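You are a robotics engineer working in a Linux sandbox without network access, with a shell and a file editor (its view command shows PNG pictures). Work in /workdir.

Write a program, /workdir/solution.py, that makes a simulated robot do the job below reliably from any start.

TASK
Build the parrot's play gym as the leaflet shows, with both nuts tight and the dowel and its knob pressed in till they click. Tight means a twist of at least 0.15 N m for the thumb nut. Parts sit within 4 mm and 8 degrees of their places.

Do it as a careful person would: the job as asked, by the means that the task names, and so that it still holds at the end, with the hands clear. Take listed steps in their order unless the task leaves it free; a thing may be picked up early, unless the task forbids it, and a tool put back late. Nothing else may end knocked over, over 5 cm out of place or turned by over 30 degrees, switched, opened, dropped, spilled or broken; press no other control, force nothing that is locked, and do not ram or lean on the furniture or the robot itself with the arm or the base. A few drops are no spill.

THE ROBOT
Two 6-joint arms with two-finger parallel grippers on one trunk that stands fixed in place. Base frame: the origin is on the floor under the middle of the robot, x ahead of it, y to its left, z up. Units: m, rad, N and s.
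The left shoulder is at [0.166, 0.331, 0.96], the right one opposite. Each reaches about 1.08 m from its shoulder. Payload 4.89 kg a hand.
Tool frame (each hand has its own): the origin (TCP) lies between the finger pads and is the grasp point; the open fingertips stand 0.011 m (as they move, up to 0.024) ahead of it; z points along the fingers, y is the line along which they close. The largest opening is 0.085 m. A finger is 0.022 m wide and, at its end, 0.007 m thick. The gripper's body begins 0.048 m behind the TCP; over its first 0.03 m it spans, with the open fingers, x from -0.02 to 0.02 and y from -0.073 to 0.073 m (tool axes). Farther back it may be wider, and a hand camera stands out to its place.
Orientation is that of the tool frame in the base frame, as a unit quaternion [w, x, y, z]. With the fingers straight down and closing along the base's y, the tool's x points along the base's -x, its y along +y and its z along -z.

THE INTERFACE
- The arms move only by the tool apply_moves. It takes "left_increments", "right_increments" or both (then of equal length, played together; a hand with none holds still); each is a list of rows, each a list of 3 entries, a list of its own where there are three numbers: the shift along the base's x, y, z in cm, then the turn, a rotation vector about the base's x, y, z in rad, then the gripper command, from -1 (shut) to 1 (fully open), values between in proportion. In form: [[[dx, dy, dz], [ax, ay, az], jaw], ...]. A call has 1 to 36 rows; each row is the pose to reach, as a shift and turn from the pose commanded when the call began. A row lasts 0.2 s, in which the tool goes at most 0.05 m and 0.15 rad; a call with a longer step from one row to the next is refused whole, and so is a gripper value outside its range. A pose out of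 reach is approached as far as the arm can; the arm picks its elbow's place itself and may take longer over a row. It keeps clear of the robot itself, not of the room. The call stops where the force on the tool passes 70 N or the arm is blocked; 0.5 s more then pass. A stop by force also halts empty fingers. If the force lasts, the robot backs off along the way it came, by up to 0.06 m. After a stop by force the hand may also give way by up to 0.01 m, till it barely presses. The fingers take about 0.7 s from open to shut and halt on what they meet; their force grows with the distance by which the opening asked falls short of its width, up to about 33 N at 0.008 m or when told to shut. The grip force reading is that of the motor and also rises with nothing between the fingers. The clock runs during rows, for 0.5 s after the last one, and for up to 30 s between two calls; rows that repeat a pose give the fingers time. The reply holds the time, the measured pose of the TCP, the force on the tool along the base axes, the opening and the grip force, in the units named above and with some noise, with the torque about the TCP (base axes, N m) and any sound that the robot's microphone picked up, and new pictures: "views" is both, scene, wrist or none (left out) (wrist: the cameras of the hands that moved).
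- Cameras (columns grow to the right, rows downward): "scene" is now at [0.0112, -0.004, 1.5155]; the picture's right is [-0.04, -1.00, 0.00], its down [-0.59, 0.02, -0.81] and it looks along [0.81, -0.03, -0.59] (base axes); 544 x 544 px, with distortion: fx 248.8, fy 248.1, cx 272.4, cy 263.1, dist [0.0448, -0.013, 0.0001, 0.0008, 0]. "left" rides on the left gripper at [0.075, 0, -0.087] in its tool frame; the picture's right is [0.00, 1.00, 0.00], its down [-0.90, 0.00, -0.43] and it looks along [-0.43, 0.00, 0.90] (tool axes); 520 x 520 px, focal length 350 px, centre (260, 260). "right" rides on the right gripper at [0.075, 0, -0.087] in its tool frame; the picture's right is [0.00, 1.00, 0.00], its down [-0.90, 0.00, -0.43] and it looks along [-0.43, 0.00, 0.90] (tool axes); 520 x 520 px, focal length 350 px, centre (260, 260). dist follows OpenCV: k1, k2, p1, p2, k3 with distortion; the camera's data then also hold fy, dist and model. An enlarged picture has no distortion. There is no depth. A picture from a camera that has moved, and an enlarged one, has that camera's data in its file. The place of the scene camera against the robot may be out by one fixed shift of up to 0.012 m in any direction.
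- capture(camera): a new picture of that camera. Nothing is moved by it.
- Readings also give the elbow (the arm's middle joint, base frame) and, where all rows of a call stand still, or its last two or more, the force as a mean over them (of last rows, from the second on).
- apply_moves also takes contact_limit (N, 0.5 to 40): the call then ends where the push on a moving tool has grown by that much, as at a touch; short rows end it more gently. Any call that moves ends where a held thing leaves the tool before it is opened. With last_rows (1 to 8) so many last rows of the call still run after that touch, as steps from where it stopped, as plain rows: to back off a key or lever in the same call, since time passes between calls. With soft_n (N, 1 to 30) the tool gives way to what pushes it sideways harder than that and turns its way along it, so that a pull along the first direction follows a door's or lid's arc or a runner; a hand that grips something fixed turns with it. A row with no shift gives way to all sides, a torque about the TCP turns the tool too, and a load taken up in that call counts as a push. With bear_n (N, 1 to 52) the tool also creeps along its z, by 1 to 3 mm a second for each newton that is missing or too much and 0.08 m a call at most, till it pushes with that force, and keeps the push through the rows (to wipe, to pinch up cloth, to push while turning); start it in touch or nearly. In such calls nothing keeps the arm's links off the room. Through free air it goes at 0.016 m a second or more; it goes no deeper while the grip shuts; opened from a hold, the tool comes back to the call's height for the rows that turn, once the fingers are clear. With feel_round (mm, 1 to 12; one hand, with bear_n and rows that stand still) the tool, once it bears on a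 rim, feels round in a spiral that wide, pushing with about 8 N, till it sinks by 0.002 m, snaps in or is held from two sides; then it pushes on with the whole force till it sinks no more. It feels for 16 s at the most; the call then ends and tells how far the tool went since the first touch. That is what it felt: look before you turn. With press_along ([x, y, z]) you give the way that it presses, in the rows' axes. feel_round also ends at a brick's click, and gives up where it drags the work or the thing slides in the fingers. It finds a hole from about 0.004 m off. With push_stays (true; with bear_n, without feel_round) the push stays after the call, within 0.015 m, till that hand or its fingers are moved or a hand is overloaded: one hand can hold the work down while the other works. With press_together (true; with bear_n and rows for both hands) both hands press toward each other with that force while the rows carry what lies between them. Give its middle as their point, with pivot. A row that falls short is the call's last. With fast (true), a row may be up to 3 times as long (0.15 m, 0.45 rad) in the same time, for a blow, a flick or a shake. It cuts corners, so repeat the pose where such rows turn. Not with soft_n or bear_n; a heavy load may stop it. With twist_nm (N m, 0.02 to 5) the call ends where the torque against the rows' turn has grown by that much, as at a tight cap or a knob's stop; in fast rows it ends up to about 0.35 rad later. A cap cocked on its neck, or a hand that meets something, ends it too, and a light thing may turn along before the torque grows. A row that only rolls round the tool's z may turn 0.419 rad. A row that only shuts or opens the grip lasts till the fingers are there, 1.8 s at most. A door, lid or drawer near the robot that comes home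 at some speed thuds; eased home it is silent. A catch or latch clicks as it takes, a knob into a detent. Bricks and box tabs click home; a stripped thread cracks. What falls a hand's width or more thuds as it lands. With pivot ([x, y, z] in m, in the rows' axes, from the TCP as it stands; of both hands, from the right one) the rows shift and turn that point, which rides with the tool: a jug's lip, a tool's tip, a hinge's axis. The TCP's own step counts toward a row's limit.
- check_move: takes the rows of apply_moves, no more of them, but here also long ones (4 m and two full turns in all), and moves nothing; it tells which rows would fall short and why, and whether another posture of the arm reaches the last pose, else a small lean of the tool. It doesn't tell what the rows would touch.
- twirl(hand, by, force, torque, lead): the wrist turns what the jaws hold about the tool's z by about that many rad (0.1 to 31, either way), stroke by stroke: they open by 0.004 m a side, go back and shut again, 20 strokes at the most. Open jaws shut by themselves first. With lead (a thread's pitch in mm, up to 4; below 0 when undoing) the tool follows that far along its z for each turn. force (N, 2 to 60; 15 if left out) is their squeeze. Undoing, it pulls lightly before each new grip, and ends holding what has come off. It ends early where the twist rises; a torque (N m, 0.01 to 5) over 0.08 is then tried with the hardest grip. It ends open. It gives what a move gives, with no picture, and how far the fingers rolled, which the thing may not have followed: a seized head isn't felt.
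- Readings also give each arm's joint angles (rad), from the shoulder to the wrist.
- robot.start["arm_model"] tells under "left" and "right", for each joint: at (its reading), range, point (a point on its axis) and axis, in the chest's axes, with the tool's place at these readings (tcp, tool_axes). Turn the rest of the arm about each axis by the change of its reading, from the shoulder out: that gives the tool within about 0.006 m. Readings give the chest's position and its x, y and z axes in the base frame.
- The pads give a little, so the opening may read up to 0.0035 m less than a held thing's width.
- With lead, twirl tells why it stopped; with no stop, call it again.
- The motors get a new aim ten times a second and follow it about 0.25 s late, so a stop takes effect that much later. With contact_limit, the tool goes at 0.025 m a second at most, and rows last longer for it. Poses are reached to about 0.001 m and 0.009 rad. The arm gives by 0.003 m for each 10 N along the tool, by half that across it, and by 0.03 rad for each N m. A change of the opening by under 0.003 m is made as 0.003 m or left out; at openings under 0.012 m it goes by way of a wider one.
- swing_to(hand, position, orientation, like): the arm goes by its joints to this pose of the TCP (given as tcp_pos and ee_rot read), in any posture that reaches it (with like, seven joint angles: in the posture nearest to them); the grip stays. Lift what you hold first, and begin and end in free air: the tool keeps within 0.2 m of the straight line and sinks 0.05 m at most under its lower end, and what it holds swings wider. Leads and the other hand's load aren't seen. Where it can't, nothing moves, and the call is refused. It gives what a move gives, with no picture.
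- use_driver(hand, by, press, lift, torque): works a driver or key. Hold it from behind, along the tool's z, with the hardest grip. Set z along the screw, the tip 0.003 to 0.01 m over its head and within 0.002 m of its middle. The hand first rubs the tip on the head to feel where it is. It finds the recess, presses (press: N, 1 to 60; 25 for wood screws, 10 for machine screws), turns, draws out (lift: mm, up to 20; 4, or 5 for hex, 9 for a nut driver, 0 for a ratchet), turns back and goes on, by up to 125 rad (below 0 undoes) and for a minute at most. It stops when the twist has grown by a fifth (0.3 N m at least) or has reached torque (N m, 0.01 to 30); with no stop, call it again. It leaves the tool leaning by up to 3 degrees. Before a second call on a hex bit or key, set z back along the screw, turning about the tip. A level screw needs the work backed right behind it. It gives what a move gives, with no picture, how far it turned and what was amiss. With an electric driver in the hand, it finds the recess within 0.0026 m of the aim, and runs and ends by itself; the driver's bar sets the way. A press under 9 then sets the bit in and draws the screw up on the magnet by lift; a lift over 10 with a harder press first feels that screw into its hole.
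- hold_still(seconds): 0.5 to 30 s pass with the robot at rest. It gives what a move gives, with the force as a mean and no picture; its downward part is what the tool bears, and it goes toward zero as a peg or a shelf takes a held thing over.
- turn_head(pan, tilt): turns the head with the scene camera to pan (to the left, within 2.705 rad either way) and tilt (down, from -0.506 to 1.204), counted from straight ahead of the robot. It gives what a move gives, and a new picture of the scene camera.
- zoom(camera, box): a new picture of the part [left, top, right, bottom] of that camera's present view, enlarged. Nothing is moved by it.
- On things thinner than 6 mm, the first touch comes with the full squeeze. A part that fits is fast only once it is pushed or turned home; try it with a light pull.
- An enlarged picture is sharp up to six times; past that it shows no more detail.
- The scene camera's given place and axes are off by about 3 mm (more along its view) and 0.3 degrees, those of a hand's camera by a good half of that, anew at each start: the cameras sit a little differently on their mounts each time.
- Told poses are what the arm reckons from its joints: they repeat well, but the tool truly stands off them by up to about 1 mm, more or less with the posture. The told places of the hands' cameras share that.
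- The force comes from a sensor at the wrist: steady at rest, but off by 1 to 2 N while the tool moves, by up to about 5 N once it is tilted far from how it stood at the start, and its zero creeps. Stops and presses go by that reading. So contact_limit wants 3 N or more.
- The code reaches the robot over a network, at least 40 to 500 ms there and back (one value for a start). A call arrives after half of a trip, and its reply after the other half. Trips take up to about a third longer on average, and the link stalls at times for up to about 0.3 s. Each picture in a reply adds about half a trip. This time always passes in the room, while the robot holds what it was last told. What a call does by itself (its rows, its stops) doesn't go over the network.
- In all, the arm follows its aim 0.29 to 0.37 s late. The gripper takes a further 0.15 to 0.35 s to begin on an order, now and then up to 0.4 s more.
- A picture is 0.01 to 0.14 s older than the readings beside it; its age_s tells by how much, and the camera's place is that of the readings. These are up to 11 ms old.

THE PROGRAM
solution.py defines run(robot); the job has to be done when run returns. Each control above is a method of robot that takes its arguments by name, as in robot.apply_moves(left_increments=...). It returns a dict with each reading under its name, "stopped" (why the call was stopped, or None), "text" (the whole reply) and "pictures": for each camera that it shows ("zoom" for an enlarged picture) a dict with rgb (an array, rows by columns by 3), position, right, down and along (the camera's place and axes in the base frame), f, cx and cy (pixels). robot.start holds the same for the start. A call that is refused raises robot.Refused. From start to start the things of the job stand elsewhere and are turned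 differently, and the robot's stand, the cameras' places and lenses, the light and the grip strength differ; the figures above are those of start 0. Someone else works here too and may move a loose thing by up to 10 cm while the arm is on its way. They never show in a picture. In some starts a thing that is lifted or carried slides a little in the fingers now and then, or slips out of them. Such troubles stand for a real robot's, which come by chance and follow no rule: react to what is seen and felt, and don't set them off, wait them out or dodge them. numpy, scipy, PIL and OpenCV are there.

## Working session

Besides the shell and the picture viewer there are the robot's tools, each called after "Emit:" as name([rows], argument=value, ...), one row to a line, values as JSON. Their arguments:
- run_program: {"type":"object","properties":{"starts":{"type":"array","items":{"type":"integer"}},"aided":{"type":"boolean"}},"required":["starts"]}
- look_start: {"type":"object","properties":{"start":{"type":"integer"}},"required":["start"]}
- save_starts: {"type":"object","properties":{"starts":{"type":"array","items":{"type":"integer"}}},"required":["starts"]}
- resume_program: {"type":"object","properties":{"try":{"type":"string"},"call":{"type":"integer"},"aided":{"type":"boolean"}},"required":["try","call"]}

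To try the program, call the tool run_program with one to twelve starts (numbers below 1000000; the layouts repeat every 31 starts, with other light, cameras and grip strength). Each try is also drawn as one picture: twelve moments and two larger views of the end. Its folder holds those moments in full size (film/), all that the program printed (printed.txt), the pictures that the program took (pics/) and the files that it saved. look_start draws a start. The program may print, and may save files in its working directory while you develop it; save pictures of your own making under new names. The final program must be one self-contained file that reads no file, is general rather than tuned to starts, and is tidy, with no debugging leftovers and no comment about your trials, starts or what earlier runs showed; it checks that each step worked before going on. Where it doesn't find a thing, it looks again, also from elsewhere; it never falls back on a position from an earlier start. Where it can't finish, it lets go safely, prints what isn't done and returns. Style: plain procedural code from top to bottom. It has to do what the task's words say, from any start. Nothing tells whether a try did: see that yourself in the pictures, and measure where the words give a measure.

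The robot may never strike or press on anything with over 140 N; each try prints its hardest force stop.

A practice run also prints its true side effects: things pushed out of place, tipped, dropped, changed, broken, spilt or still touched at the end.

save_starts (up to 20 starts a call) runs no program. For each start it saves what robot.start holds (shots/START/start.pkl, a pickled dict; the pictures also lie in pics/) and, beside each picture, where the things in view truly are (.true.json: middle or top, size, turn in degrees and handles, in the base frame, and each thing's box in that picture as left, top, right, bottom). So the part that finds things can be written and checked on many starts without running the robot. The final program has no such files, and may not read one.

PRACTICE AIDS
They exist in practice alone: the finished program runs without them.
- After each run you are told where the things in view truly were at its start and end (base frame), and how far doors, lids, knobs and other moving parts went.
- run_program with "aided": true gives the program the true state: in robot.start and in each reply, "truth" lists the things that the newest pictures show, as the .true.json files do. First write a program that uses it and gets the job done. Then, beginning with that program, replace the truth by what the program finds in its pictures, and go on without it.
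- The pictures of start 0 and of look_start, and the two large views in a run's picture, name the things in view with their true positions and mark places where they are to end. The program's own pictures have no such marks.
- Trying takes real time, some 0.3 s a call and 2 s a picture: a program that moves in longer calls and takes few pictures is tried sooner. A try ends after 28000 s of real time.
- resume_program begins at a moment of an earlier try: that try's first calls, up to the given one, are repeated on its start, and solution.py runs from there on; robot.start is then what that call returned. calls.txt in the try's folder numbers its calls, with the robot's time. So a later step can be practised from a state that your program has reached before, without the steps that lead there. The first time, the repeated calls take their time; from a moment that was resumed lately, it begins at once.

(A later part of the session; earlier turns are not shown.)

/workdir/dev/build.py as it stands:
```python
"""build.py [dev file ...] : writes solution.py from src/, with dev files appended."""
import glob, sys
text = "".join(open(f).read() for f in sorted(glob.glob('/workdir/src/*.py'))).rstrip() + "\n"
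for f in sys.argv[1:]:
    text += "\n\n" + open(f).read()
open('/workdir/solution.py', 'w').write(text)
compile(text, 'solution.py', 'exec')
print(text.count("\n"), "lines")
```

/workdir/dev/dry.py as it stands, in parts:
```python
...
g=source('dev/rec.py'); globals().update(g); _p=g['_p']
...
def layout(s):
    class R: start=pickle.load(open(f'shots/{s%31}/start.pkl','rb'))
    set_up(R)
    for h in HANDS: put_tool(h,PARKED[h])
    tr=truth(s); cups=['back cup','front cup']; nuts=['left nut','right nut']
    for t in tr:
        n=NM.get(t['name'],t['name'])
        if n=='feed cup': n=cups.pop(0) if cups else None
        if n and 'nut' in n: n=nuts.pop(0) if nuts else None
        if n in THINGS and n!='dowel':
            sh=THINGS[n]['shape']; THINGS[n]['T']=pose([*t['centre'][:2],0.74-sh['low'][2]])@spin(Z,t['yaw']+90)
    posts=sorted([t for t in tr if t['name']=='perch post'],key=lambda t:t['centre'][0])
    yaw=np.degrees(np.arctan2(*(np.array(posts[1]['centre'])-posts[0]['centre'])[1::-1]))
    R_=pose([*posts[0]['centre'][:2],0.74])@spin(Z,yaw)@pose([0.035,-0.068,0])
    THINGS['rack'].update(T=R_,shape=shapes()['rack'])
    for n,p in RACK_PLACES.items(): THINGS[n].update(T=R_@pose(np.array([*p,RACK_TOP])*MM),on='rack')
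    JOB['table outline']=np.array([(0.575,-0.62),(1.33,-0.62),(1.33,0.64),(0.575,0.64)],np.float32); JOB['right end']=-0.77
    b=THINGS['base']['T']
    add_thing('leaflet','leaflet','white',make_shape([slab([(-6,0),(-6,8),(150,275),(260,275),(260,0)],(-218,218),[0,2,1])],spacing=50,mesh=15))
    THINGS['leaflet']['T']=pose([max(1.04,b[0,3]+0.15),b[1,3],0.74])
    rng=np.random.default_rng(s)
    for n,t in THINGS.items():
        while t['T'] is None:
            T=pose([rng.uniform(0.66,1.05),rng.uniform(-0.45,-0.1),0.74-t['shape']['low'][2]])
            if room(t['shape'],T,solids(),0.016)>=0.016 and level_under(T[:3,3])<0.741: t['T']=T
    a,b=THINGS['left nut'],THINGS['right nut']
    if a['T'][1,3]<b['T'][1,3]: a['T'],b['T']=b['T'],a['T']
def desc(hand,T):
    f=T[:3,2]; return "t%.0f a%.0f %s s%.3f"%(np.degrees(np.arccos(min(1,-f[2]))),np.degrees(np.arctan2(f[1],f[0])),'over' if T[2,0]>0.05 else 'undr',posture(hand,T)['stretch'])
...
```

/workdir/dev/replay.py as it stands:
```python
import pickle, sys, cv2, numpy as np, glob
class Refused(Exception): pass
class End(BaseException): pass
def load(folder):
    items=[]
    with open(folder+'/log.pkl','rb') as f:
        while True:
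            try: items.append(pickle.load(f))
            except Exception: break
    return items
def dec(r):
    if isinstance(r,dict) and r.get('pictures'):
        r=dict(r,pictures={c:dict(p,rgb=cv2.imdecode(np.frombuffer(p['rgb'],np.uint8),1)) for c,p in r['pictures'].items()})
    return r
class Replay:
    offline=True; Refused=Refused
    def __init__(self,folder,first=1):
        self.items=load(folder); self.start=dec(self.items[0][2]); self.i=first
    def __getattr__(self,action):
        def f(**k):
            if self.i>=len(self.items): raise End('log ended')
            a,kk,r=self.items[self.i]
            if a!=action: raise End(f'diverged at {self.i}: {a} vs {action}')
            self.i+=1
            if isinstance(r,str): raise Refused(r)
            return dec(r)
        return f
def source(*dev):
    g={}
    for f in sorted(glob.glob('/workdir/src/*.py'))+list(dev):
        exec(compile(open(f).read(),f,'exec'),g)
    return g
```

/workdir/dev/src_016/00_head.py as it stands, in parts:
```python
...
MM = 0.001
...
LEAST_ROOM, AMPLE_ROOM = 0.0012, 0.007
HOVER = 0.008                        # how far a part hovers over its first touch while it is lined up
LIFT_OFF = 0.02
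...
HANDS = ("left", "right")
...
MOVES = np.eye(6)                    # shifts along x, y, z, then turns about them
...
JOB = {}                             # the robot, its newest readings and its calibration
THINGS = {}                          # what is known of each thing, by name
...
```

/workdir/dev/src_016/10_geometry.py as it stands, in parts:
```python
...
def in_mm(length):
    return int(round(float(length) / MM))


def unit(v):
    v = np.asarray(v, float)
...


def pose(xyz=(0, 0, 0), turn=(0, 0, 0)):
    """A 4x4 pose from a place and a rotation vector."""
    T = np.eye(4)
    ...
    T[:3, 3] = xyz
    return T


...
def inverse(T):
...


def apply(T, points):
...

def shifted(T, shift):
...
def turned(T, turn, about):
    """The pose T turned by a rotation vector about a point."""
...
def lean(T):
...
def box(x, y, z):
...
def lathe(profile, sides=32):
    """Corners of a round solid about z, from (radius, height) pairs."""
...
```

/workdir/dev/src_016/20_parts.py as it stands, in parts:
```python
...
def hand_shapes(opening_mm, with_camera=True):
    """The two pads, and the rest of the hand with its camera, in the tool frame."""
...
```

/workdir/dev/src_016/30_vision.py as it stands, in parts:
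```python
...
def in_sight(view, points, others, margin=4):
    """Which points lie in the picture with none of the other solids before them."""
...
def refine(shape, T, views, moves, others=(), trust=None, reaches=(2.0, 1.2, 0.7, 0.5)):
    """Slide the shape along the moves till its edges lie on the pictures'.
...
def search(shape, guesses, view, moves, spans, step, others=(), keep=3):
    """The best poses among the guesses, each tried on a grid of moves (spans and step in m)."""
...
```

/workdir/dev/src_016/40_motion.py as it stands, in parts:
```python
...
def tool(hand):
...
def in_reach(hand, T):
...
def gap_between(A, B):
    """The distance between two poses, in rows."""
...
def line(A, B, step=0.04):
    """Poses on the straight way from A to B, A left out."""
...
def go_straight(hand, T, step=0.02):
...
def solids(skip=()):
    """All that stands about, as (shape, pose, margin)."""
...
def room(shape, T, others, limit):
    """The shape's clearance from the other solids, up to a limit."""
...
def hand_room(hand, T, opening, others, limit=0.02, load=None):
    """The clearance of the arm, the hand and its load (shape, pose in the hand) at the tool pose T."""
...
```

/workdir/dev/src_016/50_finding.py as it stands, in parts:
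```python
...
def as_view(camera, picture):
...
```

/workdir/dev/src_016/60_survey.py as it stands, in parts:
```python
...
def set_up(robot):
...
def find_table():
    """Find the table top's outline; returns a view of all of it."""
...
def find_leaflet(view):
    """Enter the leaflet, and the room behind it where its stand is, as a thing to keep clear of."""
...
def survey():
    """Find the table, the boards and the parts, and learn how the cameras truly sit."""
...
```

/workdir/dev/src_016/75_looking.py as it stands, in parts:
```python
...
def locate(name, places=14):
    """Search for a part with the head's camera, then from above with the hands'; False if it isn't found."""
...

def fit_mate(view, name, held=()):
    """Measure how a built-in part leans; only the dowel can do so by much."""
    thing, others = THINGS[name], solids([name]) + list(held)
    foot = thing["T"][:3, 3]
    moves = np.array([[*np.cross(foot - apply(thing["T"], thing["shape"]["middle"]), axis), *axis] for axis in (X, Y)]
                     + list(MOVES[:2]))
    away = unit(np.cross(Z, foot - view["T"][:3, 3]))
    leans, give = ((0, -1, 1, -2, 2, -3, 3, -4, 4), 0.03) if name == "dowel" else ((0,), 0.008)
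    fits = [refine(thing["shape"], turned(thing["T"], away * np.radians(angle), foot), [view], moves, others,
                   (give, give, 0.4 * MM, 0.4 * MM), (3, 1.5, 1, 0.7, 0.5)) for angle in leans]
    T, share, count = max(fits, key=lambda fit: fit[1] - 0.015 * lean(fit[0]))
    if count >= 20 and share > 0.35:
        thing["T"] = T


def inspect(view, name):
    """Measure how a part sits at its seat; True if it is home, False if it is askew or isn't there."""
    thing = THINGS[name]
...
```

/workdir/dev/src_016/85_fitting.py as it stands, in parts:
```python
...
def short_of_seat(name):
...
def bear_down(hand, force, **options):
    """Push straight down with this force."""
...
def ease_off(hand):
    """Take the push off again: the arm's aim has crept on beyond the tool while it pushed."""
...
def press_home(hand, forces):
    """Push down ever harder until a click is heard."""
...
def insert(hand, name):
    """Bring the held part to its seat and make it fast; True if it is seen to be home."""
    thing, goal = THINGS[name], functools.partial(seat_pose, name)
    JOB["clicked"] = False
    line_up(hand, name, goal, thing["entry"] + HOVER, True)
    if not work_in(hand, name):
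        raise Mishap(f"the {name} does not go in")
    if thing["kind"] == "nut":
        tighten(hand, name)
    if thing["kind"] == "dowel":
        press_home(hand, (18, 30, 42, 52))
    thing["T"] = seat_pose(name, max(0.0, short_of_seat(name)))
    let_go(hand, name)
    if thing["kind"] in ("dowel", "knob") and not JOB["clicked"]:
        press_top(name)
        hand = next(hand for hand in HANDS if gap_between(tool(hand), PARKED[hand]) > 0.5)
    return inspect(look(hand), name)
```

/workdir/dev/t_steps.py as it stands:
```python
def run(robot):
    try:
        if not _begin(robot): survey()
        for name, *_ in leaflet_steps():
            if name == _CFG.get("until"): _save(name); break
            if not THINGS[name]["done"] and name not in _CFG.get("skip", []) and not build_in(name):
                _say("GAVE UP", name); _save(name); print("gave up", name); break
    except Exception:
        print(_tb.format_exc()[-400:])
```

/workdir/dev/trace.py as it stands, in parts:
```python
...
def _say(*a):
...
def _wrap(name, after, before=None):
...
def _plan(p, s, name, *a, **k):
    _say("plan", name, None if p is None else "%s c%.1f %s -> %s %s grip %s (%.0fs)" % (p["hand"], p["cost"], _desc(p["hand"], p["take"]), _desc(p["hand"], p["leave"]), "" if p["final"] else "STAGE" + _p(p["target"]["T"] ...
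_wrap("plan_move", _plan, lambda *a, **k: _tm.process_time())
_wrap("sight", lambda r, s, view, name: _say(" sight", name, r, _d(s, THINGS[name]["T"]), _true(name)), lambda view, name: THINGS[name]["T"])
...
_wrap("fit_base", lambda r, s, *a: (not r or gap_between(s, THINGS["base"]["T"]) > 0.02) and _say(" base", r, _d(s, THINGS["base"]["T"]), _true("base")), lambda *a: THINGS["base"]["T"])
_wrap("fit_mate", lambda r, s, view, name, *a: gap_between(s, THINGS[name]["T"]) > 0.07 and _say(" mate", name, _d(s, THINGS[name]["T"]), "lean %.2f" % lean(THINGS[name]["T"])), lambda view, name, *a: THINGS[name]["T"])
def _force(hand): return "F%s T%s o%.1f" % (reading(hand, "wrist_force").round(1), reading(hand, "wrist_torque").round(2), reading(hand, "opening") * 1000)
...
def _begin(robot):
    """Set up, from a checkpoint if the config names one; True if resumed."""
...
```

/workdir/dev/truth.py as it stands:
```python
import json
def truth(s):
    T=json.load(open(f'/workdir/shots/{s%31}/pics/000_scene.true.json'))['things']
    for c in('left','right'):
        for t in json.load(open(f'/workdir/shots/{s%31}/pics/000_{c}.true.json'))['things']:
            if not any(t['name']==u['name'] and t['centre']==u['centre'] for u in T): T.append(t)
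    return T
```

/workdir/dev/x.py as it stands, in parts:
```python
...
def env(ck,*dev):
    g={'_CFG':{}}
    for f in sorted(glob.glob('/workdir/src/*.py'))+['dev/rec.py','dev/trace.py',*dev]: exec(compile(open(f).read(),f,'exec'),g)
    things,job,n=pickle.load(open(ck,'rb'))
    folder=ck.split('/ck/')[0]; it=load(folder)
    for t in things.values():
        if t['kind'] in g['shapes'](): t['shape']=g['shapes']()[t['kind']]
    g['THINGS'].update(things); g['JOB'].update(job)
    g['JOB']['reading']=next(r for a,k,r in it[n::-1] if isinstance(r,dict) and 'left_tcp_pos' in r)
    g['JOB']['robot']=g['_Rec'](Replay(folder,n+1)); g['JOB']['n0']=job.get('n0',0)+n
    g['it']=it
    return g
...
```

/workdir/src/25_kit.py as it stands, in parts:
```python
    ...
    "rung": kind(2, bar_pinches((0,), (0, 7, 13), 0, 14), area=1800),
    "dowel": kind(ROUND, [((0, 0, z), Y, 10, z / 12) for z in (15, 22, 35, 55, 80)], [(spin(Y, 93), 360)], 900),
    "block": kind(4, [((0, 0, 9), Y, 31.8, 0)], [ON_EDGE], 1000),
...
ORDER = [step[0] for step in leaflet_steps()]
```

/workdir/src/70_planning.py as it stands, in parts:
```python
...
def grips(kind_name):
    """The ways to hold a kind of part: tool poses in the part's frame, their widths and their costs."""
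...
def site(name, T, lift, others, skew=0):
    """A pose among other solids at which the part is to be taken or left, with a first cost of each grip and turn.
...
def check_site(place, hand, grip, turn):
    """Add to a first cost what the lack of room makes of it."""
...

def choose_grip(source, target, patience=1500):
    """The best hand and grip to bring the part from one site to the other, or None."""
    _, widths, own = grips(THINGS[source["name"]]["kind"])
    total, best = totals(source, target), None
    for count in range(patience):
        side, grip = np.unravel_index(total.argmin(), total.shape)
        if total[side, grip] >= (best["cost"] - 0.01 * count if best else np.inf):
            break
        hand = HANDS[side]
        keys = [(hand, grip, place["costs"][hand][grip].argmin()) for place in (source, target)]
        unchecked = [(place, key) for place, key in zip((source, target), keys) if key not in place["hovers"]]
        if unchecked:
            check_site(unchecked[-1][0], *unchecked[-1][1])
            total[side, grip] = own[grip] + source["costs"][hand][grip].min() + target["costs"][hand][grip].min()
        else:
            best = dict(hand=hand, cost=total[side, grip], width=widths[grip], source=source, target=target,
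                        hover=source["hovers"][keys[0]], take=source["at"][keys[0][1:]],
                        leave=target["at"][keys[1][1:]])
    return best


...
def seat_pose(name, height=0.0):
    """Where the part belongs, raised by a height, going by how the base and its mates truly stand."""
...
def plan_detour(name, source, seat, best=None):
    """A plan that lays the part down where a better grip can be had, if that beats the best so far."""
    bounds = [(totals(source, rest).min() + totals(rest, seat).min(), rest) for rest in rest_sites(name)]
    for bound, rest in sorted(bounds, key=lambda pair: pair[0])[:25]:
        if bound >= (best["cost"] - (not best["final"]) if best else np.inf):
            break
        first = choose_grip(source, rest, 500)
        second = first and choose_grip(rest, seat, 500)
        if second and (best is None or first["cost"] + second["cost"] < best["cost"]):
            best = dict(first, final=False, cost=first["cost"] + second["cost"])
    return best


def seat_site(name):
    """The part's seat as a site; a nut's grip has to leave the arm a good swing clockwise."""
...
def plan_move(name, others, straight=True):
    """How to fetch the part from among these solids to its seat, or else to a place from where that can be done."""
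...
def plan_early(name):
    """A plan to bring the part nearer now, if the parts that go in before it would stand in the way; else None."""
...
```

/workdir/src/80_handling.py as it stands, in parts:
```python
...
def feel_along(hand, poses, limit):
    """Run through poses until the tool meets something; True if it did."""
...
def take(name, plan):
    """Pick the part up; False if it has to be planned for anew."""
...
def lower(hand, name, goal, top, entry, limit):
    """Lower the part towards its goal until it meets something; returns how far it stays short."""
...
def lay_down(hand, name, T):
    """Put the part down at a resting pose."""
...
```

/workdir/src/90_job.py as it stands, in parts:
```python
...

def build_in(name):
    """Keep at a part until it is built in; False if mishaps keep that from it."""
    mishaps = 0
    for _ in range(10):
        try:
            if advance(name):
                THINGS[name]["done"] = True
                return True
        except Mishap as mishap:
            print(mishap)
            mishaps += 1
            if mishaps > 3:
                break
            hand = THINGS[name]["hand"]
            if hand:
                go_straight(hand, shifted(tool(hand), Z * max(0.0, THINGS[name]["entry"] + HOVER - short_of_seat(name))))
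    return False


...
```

```bash
cd /workdir && python - <<'E'
import sys; sys.path.insert(0,'/workdir/dev')
from dry import *
out={}
for s in range(20):
    class R: start=pickle.load(open(f'shots/{s}/start.pkl','rb'))
    set_up(R); p=dict(R.start['pictures']['scene'])
    K=np.array([[p['f'],0,p['cx']],[0,p.get('fy',p['f']),p['cy']],[0,0,1]]); K2=np.array([[600,0,600],[0,600,400],[0,0,1.]])
    p['rgb']=cv2.remap(p['rgb'],*cv2.initUndistortRectifyMap(K,np.array(p.get('dist',[0]*5),float),None,K2,(1200,800),cv2.CV_32FC1),cv2.INTER_CUBIC); p.update(f=600,cx=600,cy=400)
    v=as_view('scene',p); g['look']=lambda *a: v
    find_table(); find_leaflet(v); L=THINGS['leaflet']
    b=[t for t in truth(s) if 'base' in t['name']][0]
    print(s,b['centre'][:2],b['yaw']+90,g['_p'](L['T']),L['shape']['high'][1].round(3),JOB['table outline'].min(0),JOB['table outline'].max(0))
    out[s]=(L['T'],JOB['table outline'])
pickle.dump(out,open('dev/leaf.pkl','wb'))
E
```

```text
0 [0.889, 0.073] 0.0 (1054.1 83.0 740.0 y5.0 l0.0) 0.218 [ 0.6027 -0.5771] [1.3448 0.7054]
1 [0.847, 0.06] 1.0 (1064.5 109.7 740.0 y2.0 l0.0) 0.215 [ 0.5802 -0.5805] [1.3128 0.6911]
2 [0.878, -0.036] -7.0 (1059.7 -2.9 740.0 y8.8 l0.0) 0.215 [ 0.5855 -0.6876] [1.3054 0.5762]
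3 [0.884, 0.118] -4.0 (1070.4 100.8 740.0 y9.4 l0.0) 0.217 [ 0.5951 -0.5267] [1.2681 0.7514]
4 [0.861, 0.086] 9.0 (1036.4 164.8 740.0 y2.2 l0.0) 0.203 [ 0.5825 -0.5371] [1.3117 0.7365]
5 [0.823, -0.026] 0.0 (1065.3 -90.3 740.0 y-4.8 l0.0) 0.21 [ 0.5923 -0.6813] [1.3299 0.5926]
6 [0.849, 0.026] -1.0 (1075.3 -25.5 740.0 y-1.7 l0.0) 0.217 [ 0.5919 -0.585 ] [1.3262 0.691 ]
7 [0.883, 0.07] -3.0 (1063.1 -26.7 740.0 y8.1 l0.0) 0.217 [ 0.5932 -0.5724] [1.327  0.6965]
8 [0.874, 0.046] 2.0 (1087.3 29.5 740.0 y1.2 l0.0) 0.21 [ 0.5834 -0.5726] [1.3088 0.6885]
9 [0.904, 0.083] 1.0 (1111.5 112.6 740.0 y1.1 l0.0) 0.171 [ 0.5974 -0.5496] [1.3488 0.7414]
10 [0.836, 0.065] -2.0 (1092.6 74.6 740.0 y-5.8 l0.0) 0.215 [ 0.5903 -0.5807] [1.3286 0.6963]
11 [0.856, 0.081] 0.0 (1094.0 106.9 740.0 y-0.8 l0.0) 0.226 [ 0.598  -0.5322] [1.328  0.7325]
12 [0.851, 0.121] 3.0 (1091.7 104.3 740.0 y0.1 l0.0) 0.18 [ 0.591  -0.5376] [1.3274 0.7418]
13 [0.855, 0.081] 2.0 (1083.6 23.5 740.0 y0.4 l0.0) 0.216 [ 0.5827 -0.5824] [1.3053 0.6761]
14 [0.885, 0.067] 1.0 (1029.9 54.3 740.0 y2.3 l0.0) 0.216 [ 0.5832 -0.5966] [1.313 0.671]
15 [0.855, 0.05] 0.0 (1075.6 45.9 740.0 y3.1 l0.0) 0.211 [ 0.5774 -0.589 ] [1.3069 0.6916]
16 [0.853, 0.015] -10.0 (1104.5 -1.9 740.0 y2.8 l0.0) 0.214 [ 0.5962 -0.5731] [1.3264 0.6982]
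17 [0.869, -0.076] 0.0 (1084.4 -91.8 740.0 y-0.8 l0.0) 0.201 [ 0.5779 -0.6738] [1.3123 0.5888]
18 [0.861, -0.052] 7.0 (1059.7 -46.3 740.0 y-3.0 l0.0) 0.184 [ 0.5908 -0.6855] [1.3231 0.5874]
19 [0.879, 0.053] 4.0 (1080.8 47.6 740.0 y2.7 l0.0) 0.215 [ 0.5862 -0.5681] [1.3094 0.6968]
```

```bash
cd /workdir && python - <<'E'
s=open('dev/dry.py').read()
s=s.replace("    THINGS['leaflet']['T']=pose([max(1.04,b[0,3]+0.15),b[1,3],0.74])\n","    THINGS['leaflet']['T'],JOB['table outline']=pickle.load(open('dev/leaf.pkl','rb'))[s]; JOB['right end']=JOB['table outline'][:,1].min()-0.15\n")
open('dev/dry.py','w').write(s)
E
export OMP_NUM_THREADS=1 OPENBLAS_NUM_THREADS=1; (timeout 560 python dev/dry.py 6 9 10 11 12 13 14 2 3 > /tmp/d1.txt 2>&1 &) ; timeout 560 python dev/dry.py 8 15 16 17 18 19 > /tmp/d2.txt 2>&1; timeout 100 python dev/dry.py -v 1 | grep -e dowel -e nut; cat /tmp/d1.txt /tmp/d2.txt
```

```text
left nut           right cost 6.8 t50 a15 undr s0.666 -> t50 a61 undr s0.799  grip [ -6. -10.  28.] 0.1s
right nut          right cost 3.0 t20 a-15 undr s0.628 -> t20 a76 undr s0.799  grip [-1. -1. 31.] 0.3s
dowel              left  cost 11.8 t40 a-104 over s0.765 -> t53 a-30 undr s0.556 STAGE (720.0 -101.0 751.3 y-30.0 l93.0) grip [-19.   0.  33.] 7.7s
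dowel              left  cost 5.9 t53 a-30 undr s0.556 -> t40 a61 over s0.752  grip [-10. -17.  33.] 1.0s
1 (847.0 60.0 740.0 y1.0 l0.0) 49s ['EARLY yellow rung 3.8 (675.0 -175.0 749.5 y60.0 l0.0)', '23s', 'left nut 6.8', 'stage dowel 11.8']
6 (849.0 26.0 740.0 y-1.0 l0.0) 66s ['31s', 'stage dowel 11.9']
9 (904.0 83.0 740.0 y1.0 l0.0) 21s ['10s', 'stage perch 4.2']
10 (836.0 65.0 740.0 y-2.0 l0.0) 54s ['25s', 'stage left nut 3.8', 'stage dowel 12.0']
11 (856.0 81.0 740.0 y0.0 l0.0) 38s ['19s']
12 (851.0 121.0 740.0 y3.0 l0.0) 42s ['17s', 'stage dowel 11.9', 'stage blue block 7.5']
13 (855.0 81.0 740.0 y2.0 l0.0) 40s ['16s', 'stage left nut 4.5', 'stage dowel 11.8']
14 (885.0 67.0 740.0 y1.0 l0.0) 29s ['16s', 'stage left nut 4.3']
2 (878.0 -36.0 740.0 y-7.0 l0.0) 35s ['18s']
3 (884.0 118.0 740.0 y-4.0 l0.0) 39s ['18s', 'stage perch 4.1', 'stage left nut 4.1', 'stage blue rung 3.2', 'stage dowel 11.8']
8 (874.0 46.0 740.0 y2.0 l0.0) 54s ['29s', 'stage green rung 4.4']
15 (855.0 50.0 740.0 y0.0 l0.0) 61s ['28s', 'left nut 6.8', 'FAIL green rung', 'stage dowel 11.8']
16 (853.0 15.0 740.0 y-10.0 l0.0) 45s ['26s', 'left nut 7.1', 'stage blue rung 4.8']
17 (869.0 -76.0 740.0 y0.0 l0.0) 101s ['EARLY front cup 3.9 (675.0 75.0 740.0 y0.0 l0.0)', '86s', 'stage right post 6.9']
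18 (861.0 -52.0 740.0 y7.0 l0.0) 56s ['EARLY green knob 3.1 (675.0 100.0 740.0 y0.0 l0.0)', '28s', 'stage right post 8.8']
19 (879.0 53.0 740.0 y4.0 l0.0) 24s ['12s']
```

```bash
cd /workdir && sed -i 's|\[((0, 0, z), Y, 10, z / 12) for z in (15, 22, 35, 55, 80)\]|[((0, 0, z), Y, 10, z / 25) for z in (15, 22, 35, 55, 80, 105)]|' src/25_kit.py && cat > /tmp/q.py <<'E'
import sys; sys.path.insert(0,'dev')
from dry import *
layout(15); name='green rung'; th=THINGS[name]; print(g['_p'](th['T']), g['_p'](THINGS['leaflet']['T']))
others=solids([name])
for skew in (0,15,-15,30,-30,45,-45,60,-60):
    s=site(name,th['T'],LIFT_OFF,others,skew)
    r=room(th['shape'],shifted(s['gripped'],Z*3*MM),others,20*MM)
    n={h:int((s['costs'][h]<np.inf).sum()) for h in HANDS}; best=[]
    for h in HANDS:
        for gi,t in zip(*np.where(s['costs'][h]<np.inf)):
            check_site(s,h,gi,t)
            if s['costs'][h][gi,t]<np.inf: best.append((s['costs'][h][gi,t]+grips('rung')[2][gi],desc(h,s['at'][gi,t])))
    print(skew,'room %.1f'%(r*1000),n,len(best),sorted(best)[:2])
for st in (1,6,13):
    layout(st)
    for n in ORDER[:ORDER.index('dowel')]: THINGS[n].update(T=seat_pose(n),on='base',done=True)
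    t0=time.time(); p=plan_move('dowel',solids(['dowel'])); print(st,p['final'],p['hand'],p['cost'],desc(p['hand'],p['take']),desc(p['hand'],p['leave']),(inverse(p['target']['T'])@p['leave'])[:3,3]*1000//1,time.time()-t0)
    p=choose_grip(site('dowel',THINGS['dowel']['T'],0.023,solids(['dowel'])),seat_site('dowel'),100000)
    if p: print('   ',p['hand'],p['cost'],desc(p['hand'],p['take']),desc(p['hand'],p['leave']),(inverse(p['target']['T'])@p['leave'])[:3,3]*1000//1,time.time()-t0)
E
python /tmp/q.py
```

```text
(1013.0 112.0 749.5 y179.0 l0.0) (1075.6 45.9 740.0 y3.1 l0.0)
0 room 20.0 {'left': 0, 'right': 0} 0 []
15 room 20.0 {'left': 2, 'right': 0} 0 []
-15 room 20.0 {'left': 0, 'right': 0} 0 []
30 room 15.9 {'left': 26, 'right': 0} 0 []
-30 room 12.0 {'left': 0, 'right': 0} 0 []
45 room 7.0 {'left': 30, 'right': 0} 0 []
-45 room 4.0 {'left': 0, 'right': 0} 0 []
60 room 0.8 {'left': 30, 'right': 0} 0 []
-60 room -2.0 {'left': 16, 'right': 0} 0 []
1 False left 9.921352629056294 t40 a-104 over s0.765 t53 a-30 undr s0.607 [-19.   0.  33.] 5.049103021621704
    left 2.4044092795397325 t30 a1 undr s0.608 t30 a1 undr s0.635 [-10.  -1.  38.] 6.834288835525513
6 False left 9.95948585030875 t30 a5 undr s0.611 t63 a-120 over s0.640 [-16.   0.  35.] 3.399034261703491
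    left 2.418835431873463 t30 a5 undr s0.617 t30 a-1 undr s0.652 [-10.   0.  38.] 5.077144384384155
13 False left 9.935461773033303 t40 a-99 over s0.772 t53 a-30 undr s0.607 [-19.   0.  33.] 3.8777272701263428
    left 2.413994021796994 t30 a6 undr s0.631 t30 a2 undr s0.633 [-10.  -1.  38.] 5.596423625946045
```

```bash
cd /workdir && sed -i 's/patience=1500/patience=8000/; s/rest, 500)/rest, 800)/; s/seat, 500)/seat, 800)/' src/70_planning.py && cat > /tmp/q.py <<'E'
import sys; sys.path.insert(0,'dev')
from dry import *
layout(15); name='green rung'; th=THINGS[name]
others=solids([name])
for skew in (15,30,45):
    s=site(name,th['T'],LIFT_OFF,others,skew); h='left'
    for gi,t in list(zip(*np.where(s['costs'][h]<np.inf)))[::4]:
        at=s['at'][gi,t]; o=0.014+s['gap']
        print(skew,desc(h,at),at[:3,3],{n:round(1000*hand_room(h,at,o,[(u['shape'],u['T'],0)],0.01),1) for n,u in THINGS.items() if n!=name and hand_room(h,at,o,[(u['shape'],u['T'],0)],0.01)<0.004},[round(1000*room(sh,at,[(th['shape'],th['T'],0)],0.005),1) for sh in hand_shapes(in_mm(o))])
E
python /tmp/q.py
```

```text
15 t60 a-72 undr s0.795 [1.0075 0.1257 0.7659] {'base': np.float64(-8.9), 'right post': np.float64(-38.6), 'left post': np.float64(-8.9), 'perch': np.float64(-8.9), 'left nut': np.float64(-8.9), 'right nut': np.float64(-8.9), 'left ladder side': np.float64(-38.2), 'right ladder side': np.float64(-48.4), 'red rung': np.float64(-8.9), 'yellow rung': np.float64(-8.9), 'blue rung': np.float64(-8.9), 'dowel': np.float64(-10.9), 'blue block': np.float64(-8.9), 'orange wheel': np.float64(-8.9), 'purple hexagon': np.float64(-8.9), 'yellow wheel': np.float64(-8.9), 'red block': np.float64(-8.9), 'green knob': np.float64(-8.9), 'back cup': np.float64(-8.9), 'front cup': np.float64(-8.9), 'rack':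 np.float64(-8.9), 'leaflet': np.float64(-8.9)} [np.float64(4.6), np.float64(4.1)]
30 t70 a-61 undr s0.789 [1.0046 0.1271 0.7633] {'base': np.float64(-31.5), 'right post': np.float64(-39.7), 'left post': np.float64(-31.5), 'perch': np.float64(-31.5), 'left nut': np.float64(-31.5), 'right nut': np.float64(-31.5), 'left ladder side': np.float64(-44.8), 'right ladder side': np.float64(-56.8), 'red rung': np.float64(-31.5), 'yellow rung': np.float64(-31.5), 'blue rung': np.float64(-31.5), 'dowel': np.float64(-31.5), 'blue block': np.float64(-31.5), 'orange wheel': np.float64(-31.5), 'purple hexagon': np.float64(-31.5), 'yellow wheel': np.float64(-31.5), 'red block': np.float64(-31.5), 'green knob': np.float64(-31.5), 'back cup': np.float64(-31.5), 'front cup': np.float64(-31.5), 'rack': np.float64(-47.2), 'leaflet': np.float64(-31.5)} [np.float64(-1.0), np.float64(-4.1)]
30 t60 a-61 undr s0.775 [1.0059 0.1248 0.7661] {'base': np.float64(-7.1), 'right post': np.float64(-43.4), 'left post': np.float64(-7.1), 'perch': np.float64(-7.1), 'left nut': np.float64(-7.1), 'right nut': np.float64(-7.1), 'left ladder side': np.float64(-39.1), 'right ladder side': np.float64(-52.2), 'red rung': np.float64(-7.1), 'yellow rung': np.float64(-7.1), 'blue rung': np.float64(-7.1), 'dowel': np.float64(-25.7), 'blue block': np.float64(-7.1), 'orange wheel': np.float64(-7.1), 'purple hexagon': np.float64(-7.1), 'yellow wheel': np.float64(-7.1), 'red block': np.float64(-7.1), 'green knob': np.float64(-7.1), 'back cup': np.float64(-7.1), 'front cup': np.float64(-7.1), 'rack': np.float64(-7.1), 'leaflet': np.float64(-7.1)} [np.float64(2.7), np.float64(2.7)]
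30 t50 a-61 undr s0.777 [1.0079 0.1211 0.7674] {'base': np.float64(3.4), 'right post': np.float64(-54.2), 'left ladder side': np.float64(-17.1), 'right ladder side': np.float64(-31.1), 'dowel': np.float64(-32.1)} [5.0, 5.0]
30 t40 a-61 undr s0.790 [1.0102 0.1171 0.7674] {'right post': np.float64(-29.3), 'left post': np.float64(0.5), 'left ladder side': np.float64(-2.0), 'right ladder side': np.float64(-2.0), 'dowel': np.float64(-16.9)} [np.float64(3.9), 5.0]
30 t50 a-61 over s0.776 [1.0074 0.1221 0.7683] {'right post': np.float64(-54.5), 'left ladder side': np.float64(-16.4), 'right ladder side': np.float64(-32.0), 'dowel': np.float64(-31.3)} [5.0, 5.0]
30 t60 a-61 over s0.776 [1.0065 0.1237 0.7653] {'base': np.float64(-5.8), 'right post': np.float64(-44.4), 'left ladder side': np.float64(-40.1), 'right ladder side': np.float64(-52.5), 'dowel': np.float64(-26.6)} [np.float64(2.3), np.float64(1.9)]
30 t70 a-61 over s0.791 [1.0062 0.1243 0.7621] {'base': np.float64(-27.6), 'right post': np.float64(-42.0), 'left post': np.float64(-27.6), 'perch': np.float64(-27.6), 'left nut': np.float64(-27.6), 'right nut': np.float64(-27.6), 'left ladder side': np.float64(-47.1), 'right ladder side': np.float64(-56.4), 'red rung': np.float64(-27.6), 'yellow rung': np.float64(-27.6), 'blue rung': np.float64(-27.6), 'dowel': np.float64(-27.6), 'blue block': np.float64(-27.6), 'orange wheel': np.float64(-27.6), 'purple hexagon': np.float64(-27.6), 'yellow wheel': np.float64(-27.6), 'red block': np.float64(-27.6), 'green knob': np.float64(-27.6), 'back cup': np.float64(-27.6), 'front cup': np.float64(-27.6), 'rack': np.float64(-48.6), 'leaflet': np.float64(-27.6)} [np.float64(-0.9), np.float64(-5.7)]
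45 t70 a-46 undr s0.763 [1.001  0.1245 0.7633] {'base': np.float64(-37.5), 'right post': np.float64(-37.5), 'left post': np.float64(-37.5), 'perch': np.float64(-37.5), 'left nut': np.float64(-37.5), 'right nut': np.float64(-37.5), 'left ladder side': np.float64(-38.8), 'right ladder side': np.float64(-37.5), 'red rung': np.float64(-37.5), 'yellow rung': np.float64(-37.5), 'blue rung': np.float64(-37.5), 'dowel': np.float64(-40.8), 'blue block': np.float64(-37.5), 'orange wheel': np.float64(-37.5), 'purple hexagon': np.float64(-37.5), 'yellow wheel': np.float64(-37.5), 'red block': np.float64(-37.5), 'green knob': np.float64(-37.5), 'back cup': np.float64(-37.5), 'front cup': np.float64(-37.5), 'rack': np.float64(-58.5), 'leaflet': np.float64(-37.5)} [np.float64(-2.5), np.float64(-2.1)]
45 t60 a-46 undr s0.751 [1.0028 0.1226 0.7661] {'base': np.float64(-12.3), 'right post': np.float64(-20.7), 'left post': np.float64(-7.1), 'perch': np.float64(-7.1), 'left nut': np.float64(-7.1), 'right nut': np.float64(-7.1), 'left ladder side': np.float64(-30.3), 'right ladder side': np.float64(-42.9), 'red rung': np.float64(-7.1), 'yellow rung': np.float64(-7.1), 'blue rung': np.float64(-7.1), 'dowel': np.float64(-47.9), 'blue block': np.float64(-7.1), 'orange wheel': np.float64(-7.1), 'purple hexagon': np.float64(-7.1), 'yellow wheel': np.float64(-7.1), 'red block': np.float64(-7.1), 'green knob': np.float64(-7.1), 'back cup': np.float64(-7.1), 'front cup': np.float64(-7.1), 'rack': np.float64(-7.1), 'leaflet': np.float64(-7.1)} [np.float64(0.7), np.float64(0.7)]
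45 t50 a-46 undr s0.754 [1.0058 0.1195 0.7674] {'base': np.float64(-12.5), 'right post': np.float64(-23.6), 'left ladder side': np.float64(-19.5), 'right ladder side': np.float64(-24.3), 'dowel': np.float64(-29.8)} [np.float64(2.7), np.float64(4.2)]
45 t40 a-46 undr s0.769 [1.0089 0.1162 0.7674] {'right post': np.float64(-3.8), 'left ladder side': np.float64(-8.1), 'right ladder side': np.float64(-8.1), 'dowel': np.float64(-8.7)} [np.float64(3.0), 5.0]
45 t30 a-46 over s0.792 [1.0104 0.1146 0.7699] {} [np.float64(2.8), 5.0]
45 t50 a-46 over s0.753 [1.005  0.1203 0.7683] {'right post': np.float64(-24.3), 'left ladder side': np.float64(-18.5), 'right ladder side': np.float64(-23.3), 'dowel': np.float64(-29.1)} [np.float64(2.7), np.float64(3.7)]
45 t60 a-46 over s0.753 [1.0037 0.1216 0.7653] {'base': np.float64(-5.8), 'right post': np.float64(-21.9), 'left ladder side': np.float64(-31.0), 'right ladder side': np.float64(-43.6), 'yellow rung': np.float64(-5.1), 'dowel': np.float64(-48.7), 'rack': np.float64(-7.1)} [np.float64(0.3), np.float64(0.7)]
45 t70 a-46 over s0.767 [1.0033 0.1221 0.7621] {'base': np.float64(-38.8), 'right post': np.float64(-38.8), 'left post': np.float64(-38.8), 'perch': np.float64(-38.8), 'left nut': np.float64(-38.8), 'right nut': np.float64(-38.8), 'left ladder side': np.float64(-38.8), 'right ladder side': np.float64(-38.8), 'red rung': np.float64(-38.8), 'yellow rung': np.float64(-38.8), 'blue rung': np.float64(-38.8), 'dowel': np.float64(-40.1), 'blue block': np.float64(-38.8), 'orange wheel': np.float64(-38.8), 'purple hexagon': np.float64(-38.8), 'yellow wheel': np.float64(-38.8), 'red block': np.float64(-38.8), 'green knob': np.float64(-38.8), 'back cup': np.float64(-38.8), 'front cup': np.float64(-38.8), 'rack': np.float64(-59.8), 'leaflet':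 np.float64(-38.8)} [np.float64(-2.6), np.float64(-4.4)]
```

```bash
cd /workdir && cat > dev/ed.py <<'E'
def sub(f,a,b):
    f=f if '/' in f else __import__('glob').glob('/workdir/src/%s*'%f)[0]
    s=open(f).read(); assert s.count(a)==1,(f,s.count(a),a); open(f,'w').write(s.replace(a,b))
def redef(f,name,text):
    """replace the top-level function"""
    import re
    f=f if '/' in f else __import__('glob').glob('/workdir/src/%s*'%f)[0]
    s=open(f).read(); m=re.search(r'^def %s\(.*?(?=^(?:def |@|# ---|[A-Z_]+ =)|\Z)'%name,s,re.S|re.M); assert m,name
    open(f,'w').write(s[:m.start()]+(text.strip('\n')+'\n\n\n' if text.strip() else '')+s[m.end():])
E
python - <<'E'
import sys; sys.path.insert(0,'/workdir/dev')
from ed import *
redef('75','fit_mate','''
def fit_mate(view, name, held=()):
    """Measure how a built-in part leans. Only the dowel can do so by much, and only its tip shows how."""
    thing, others = THINGS[name], solids([name]) + list(held)
    foot, tip = apply(thing["T"], [0 * Z, thing["shape"]["high"] * Z])
    if name == "dowel" and not in_sight(view, tip + box((-0.008, 0.008), (-0.008, 0.008), [0]), others).all():
        return
    moves = np.array([[*np.cross(foot - apply(thing["T"], thing["shape"]["middle"]), axis), *axis] for axis in (X, Y)]
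                     + list(MOVES[:2]))
    away = unit(np.cross(Z, foot - view["T"][:3, 3]))
    leans, give = ((0, -1, 1, -2, 2, -3, 3, -4, 4), 0.03) if name == "dowel" else ((0,), 0.008)
    fits = [refine(thing["shape"], turned(thing["T"], away * np.radians(angle), foot), [view], moves, others,
                   (give, give, 0.4 * MM, 0.4 * MM), (3, 1.5, 1, 0.7, 0.5)) for angle in leans]
    T, share, count = max(fits, key=lambda fit: fit[1] - 0.015 * lean(fit[0]))
    if count >= 20 and share > 0.35:
        thing["T"] = T
''')
redef('85','work_in','''
def thread_on(hand, name):
    """Find the dowel's tip with the held part's bore, trying round about if need be; False if it isn't found."""
    thing = THINGS[name]
    heights = thing["entry"] - np.arange(-3 * MM, min(12 * MM, thing["entry"] - thing["stop"]), 1.3 * MM)
    for offset in [0 * X, *lathe([(3 * MM, 0)], 6)]:
        poses = [shifted(seat_pose(name, height), offset) @ inverse(thing["in_hand"]) for height in heights]
        if feel_along(hand, line(tool(hand), poses[0], 0.003) + poses, 5):
            bear_down(hand, 8)
            ease_off(hand)
        if short_of_seat(name) < thing["entry"] - 4 * MM:
            return True
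        go_straight(hand, shifted(tool(hand), Z * 0.005))
    return False


def work_in(hand, name):
    """Lower the lined-up part to its seat, feeling for the way in if it is held up; False if it stays out."""
    thing = THINGS[name]
    enough, top, threaded = thing["stop"] + 1.5 * MM, thing["entry"] + HOVER, "dowel" in thing["mates"]
    if threaded:
        if not thread_on(hand, name):
            return False
        THINGS["dowel"]["T"], top = seat_pose("dowel"), short_of_seat(name)      # the part draws the dowel upright
    lower(hand, name, functools.partial(seat_pose, name), top, thing["entry"], 5)
    if short_of_seat(name) > enough:
        bear_down(hand, 10)
    if short_of_seat(name) > enough and not threaded:
        bear_down(hand, 12, feel_round=4)
    ease_off(hand)
    return short_of_seat(name) < max(enough, thing["entry"] - 5 * MM)


def press_dowel(hand):
    """Press the held dowel home; hard only if the fingers have room to slide down to its collar."""
    thing, T = THINGS["dowel"], tool(hand)
    low = shifted(T, Z * (seat_pose("dowel")[2, 3] + 0.026 - T[2, 3]))
    backed = in_reach(hand, low) and hand_room(hand, low, thing["width"], solids(), LEAST_ROOM) >= LEAST_ROOM
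    press_home(hand, (18, 30, 42, 52) if backed else (16,))
''')
sub('85','''        press_home(hand, (18, 30, 42, 52))
    thing''','''        press_dowel(hand)
    thing''')
sub('90','''def build_in(name):''','''def fetch_early(name):
    """Bring a loose part nearer if the growing gym would bar the way to it."""
    thing = THINGS[name]
    for _ in range(4):
        try:
            plan = not thing["on"] and (thing["T"] is not None or locate(name)) and plan_early(name)
            if not plan:
                return
            if take(name, plan):
                lay_down(plan["hand"], name, plan["target"]["T"])
                return
        except Mishap as mishap:
            print(mishap)


def build_in(name):''')
s=open('dev/t_steps.py').read()
s=s.replace("        if not _begin(robot): survey()\n","        if not _begin(robot):\n            survey()\n            for name in ORDER: fetch_early(name)\n")
open('dev/t_steps.py','w').write(s)
s=open('dev/trace.py').read()
s=s.replace('''_wrap("plan_move", _plan, lambda *a, **k: _tm.process_time())''','''_wrap("plan_move", lambda p, s, *a, **k: JOB.get("quiet") or _plan(p, s, *a, **k), lambda *a, **k: _tm.process_time())
_wrap("plan_early", lambda p, s, name: (JOB.pop("quiet"), p and _plan(p, s, "EARLY " + name)), lambda name: JOB.update(quiet=True) or _tm.process_time())
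_wrap("thread_on", lambda r, s, hand, name: _say(" threaded", r, "calls", JOB["robot"].n - s, _force(hand), "short %.1f of %.1f" % (1000 * short_of_seat(name), 1000 * THINGS[name]["entry"])), lambda *a: JOB["robot"].n)''')
s=s.replace("gap_between(s, THINGS[name][\"T\"]) > 0.07 and _say(\" mate\"","(gap_between(s, THINGS[name][\"T\"]) > 0.07 or name == 'dowel' and s is not THINGS[name]['T']) and _say(\" mate\"")
open('dev/trace.py','w').write(s)
E
echo '{}' > dev/cfg.json; python dev/build.py dev/rec.py dev/trace.py dev/t_steps.py
```

```text
2010 lines
```

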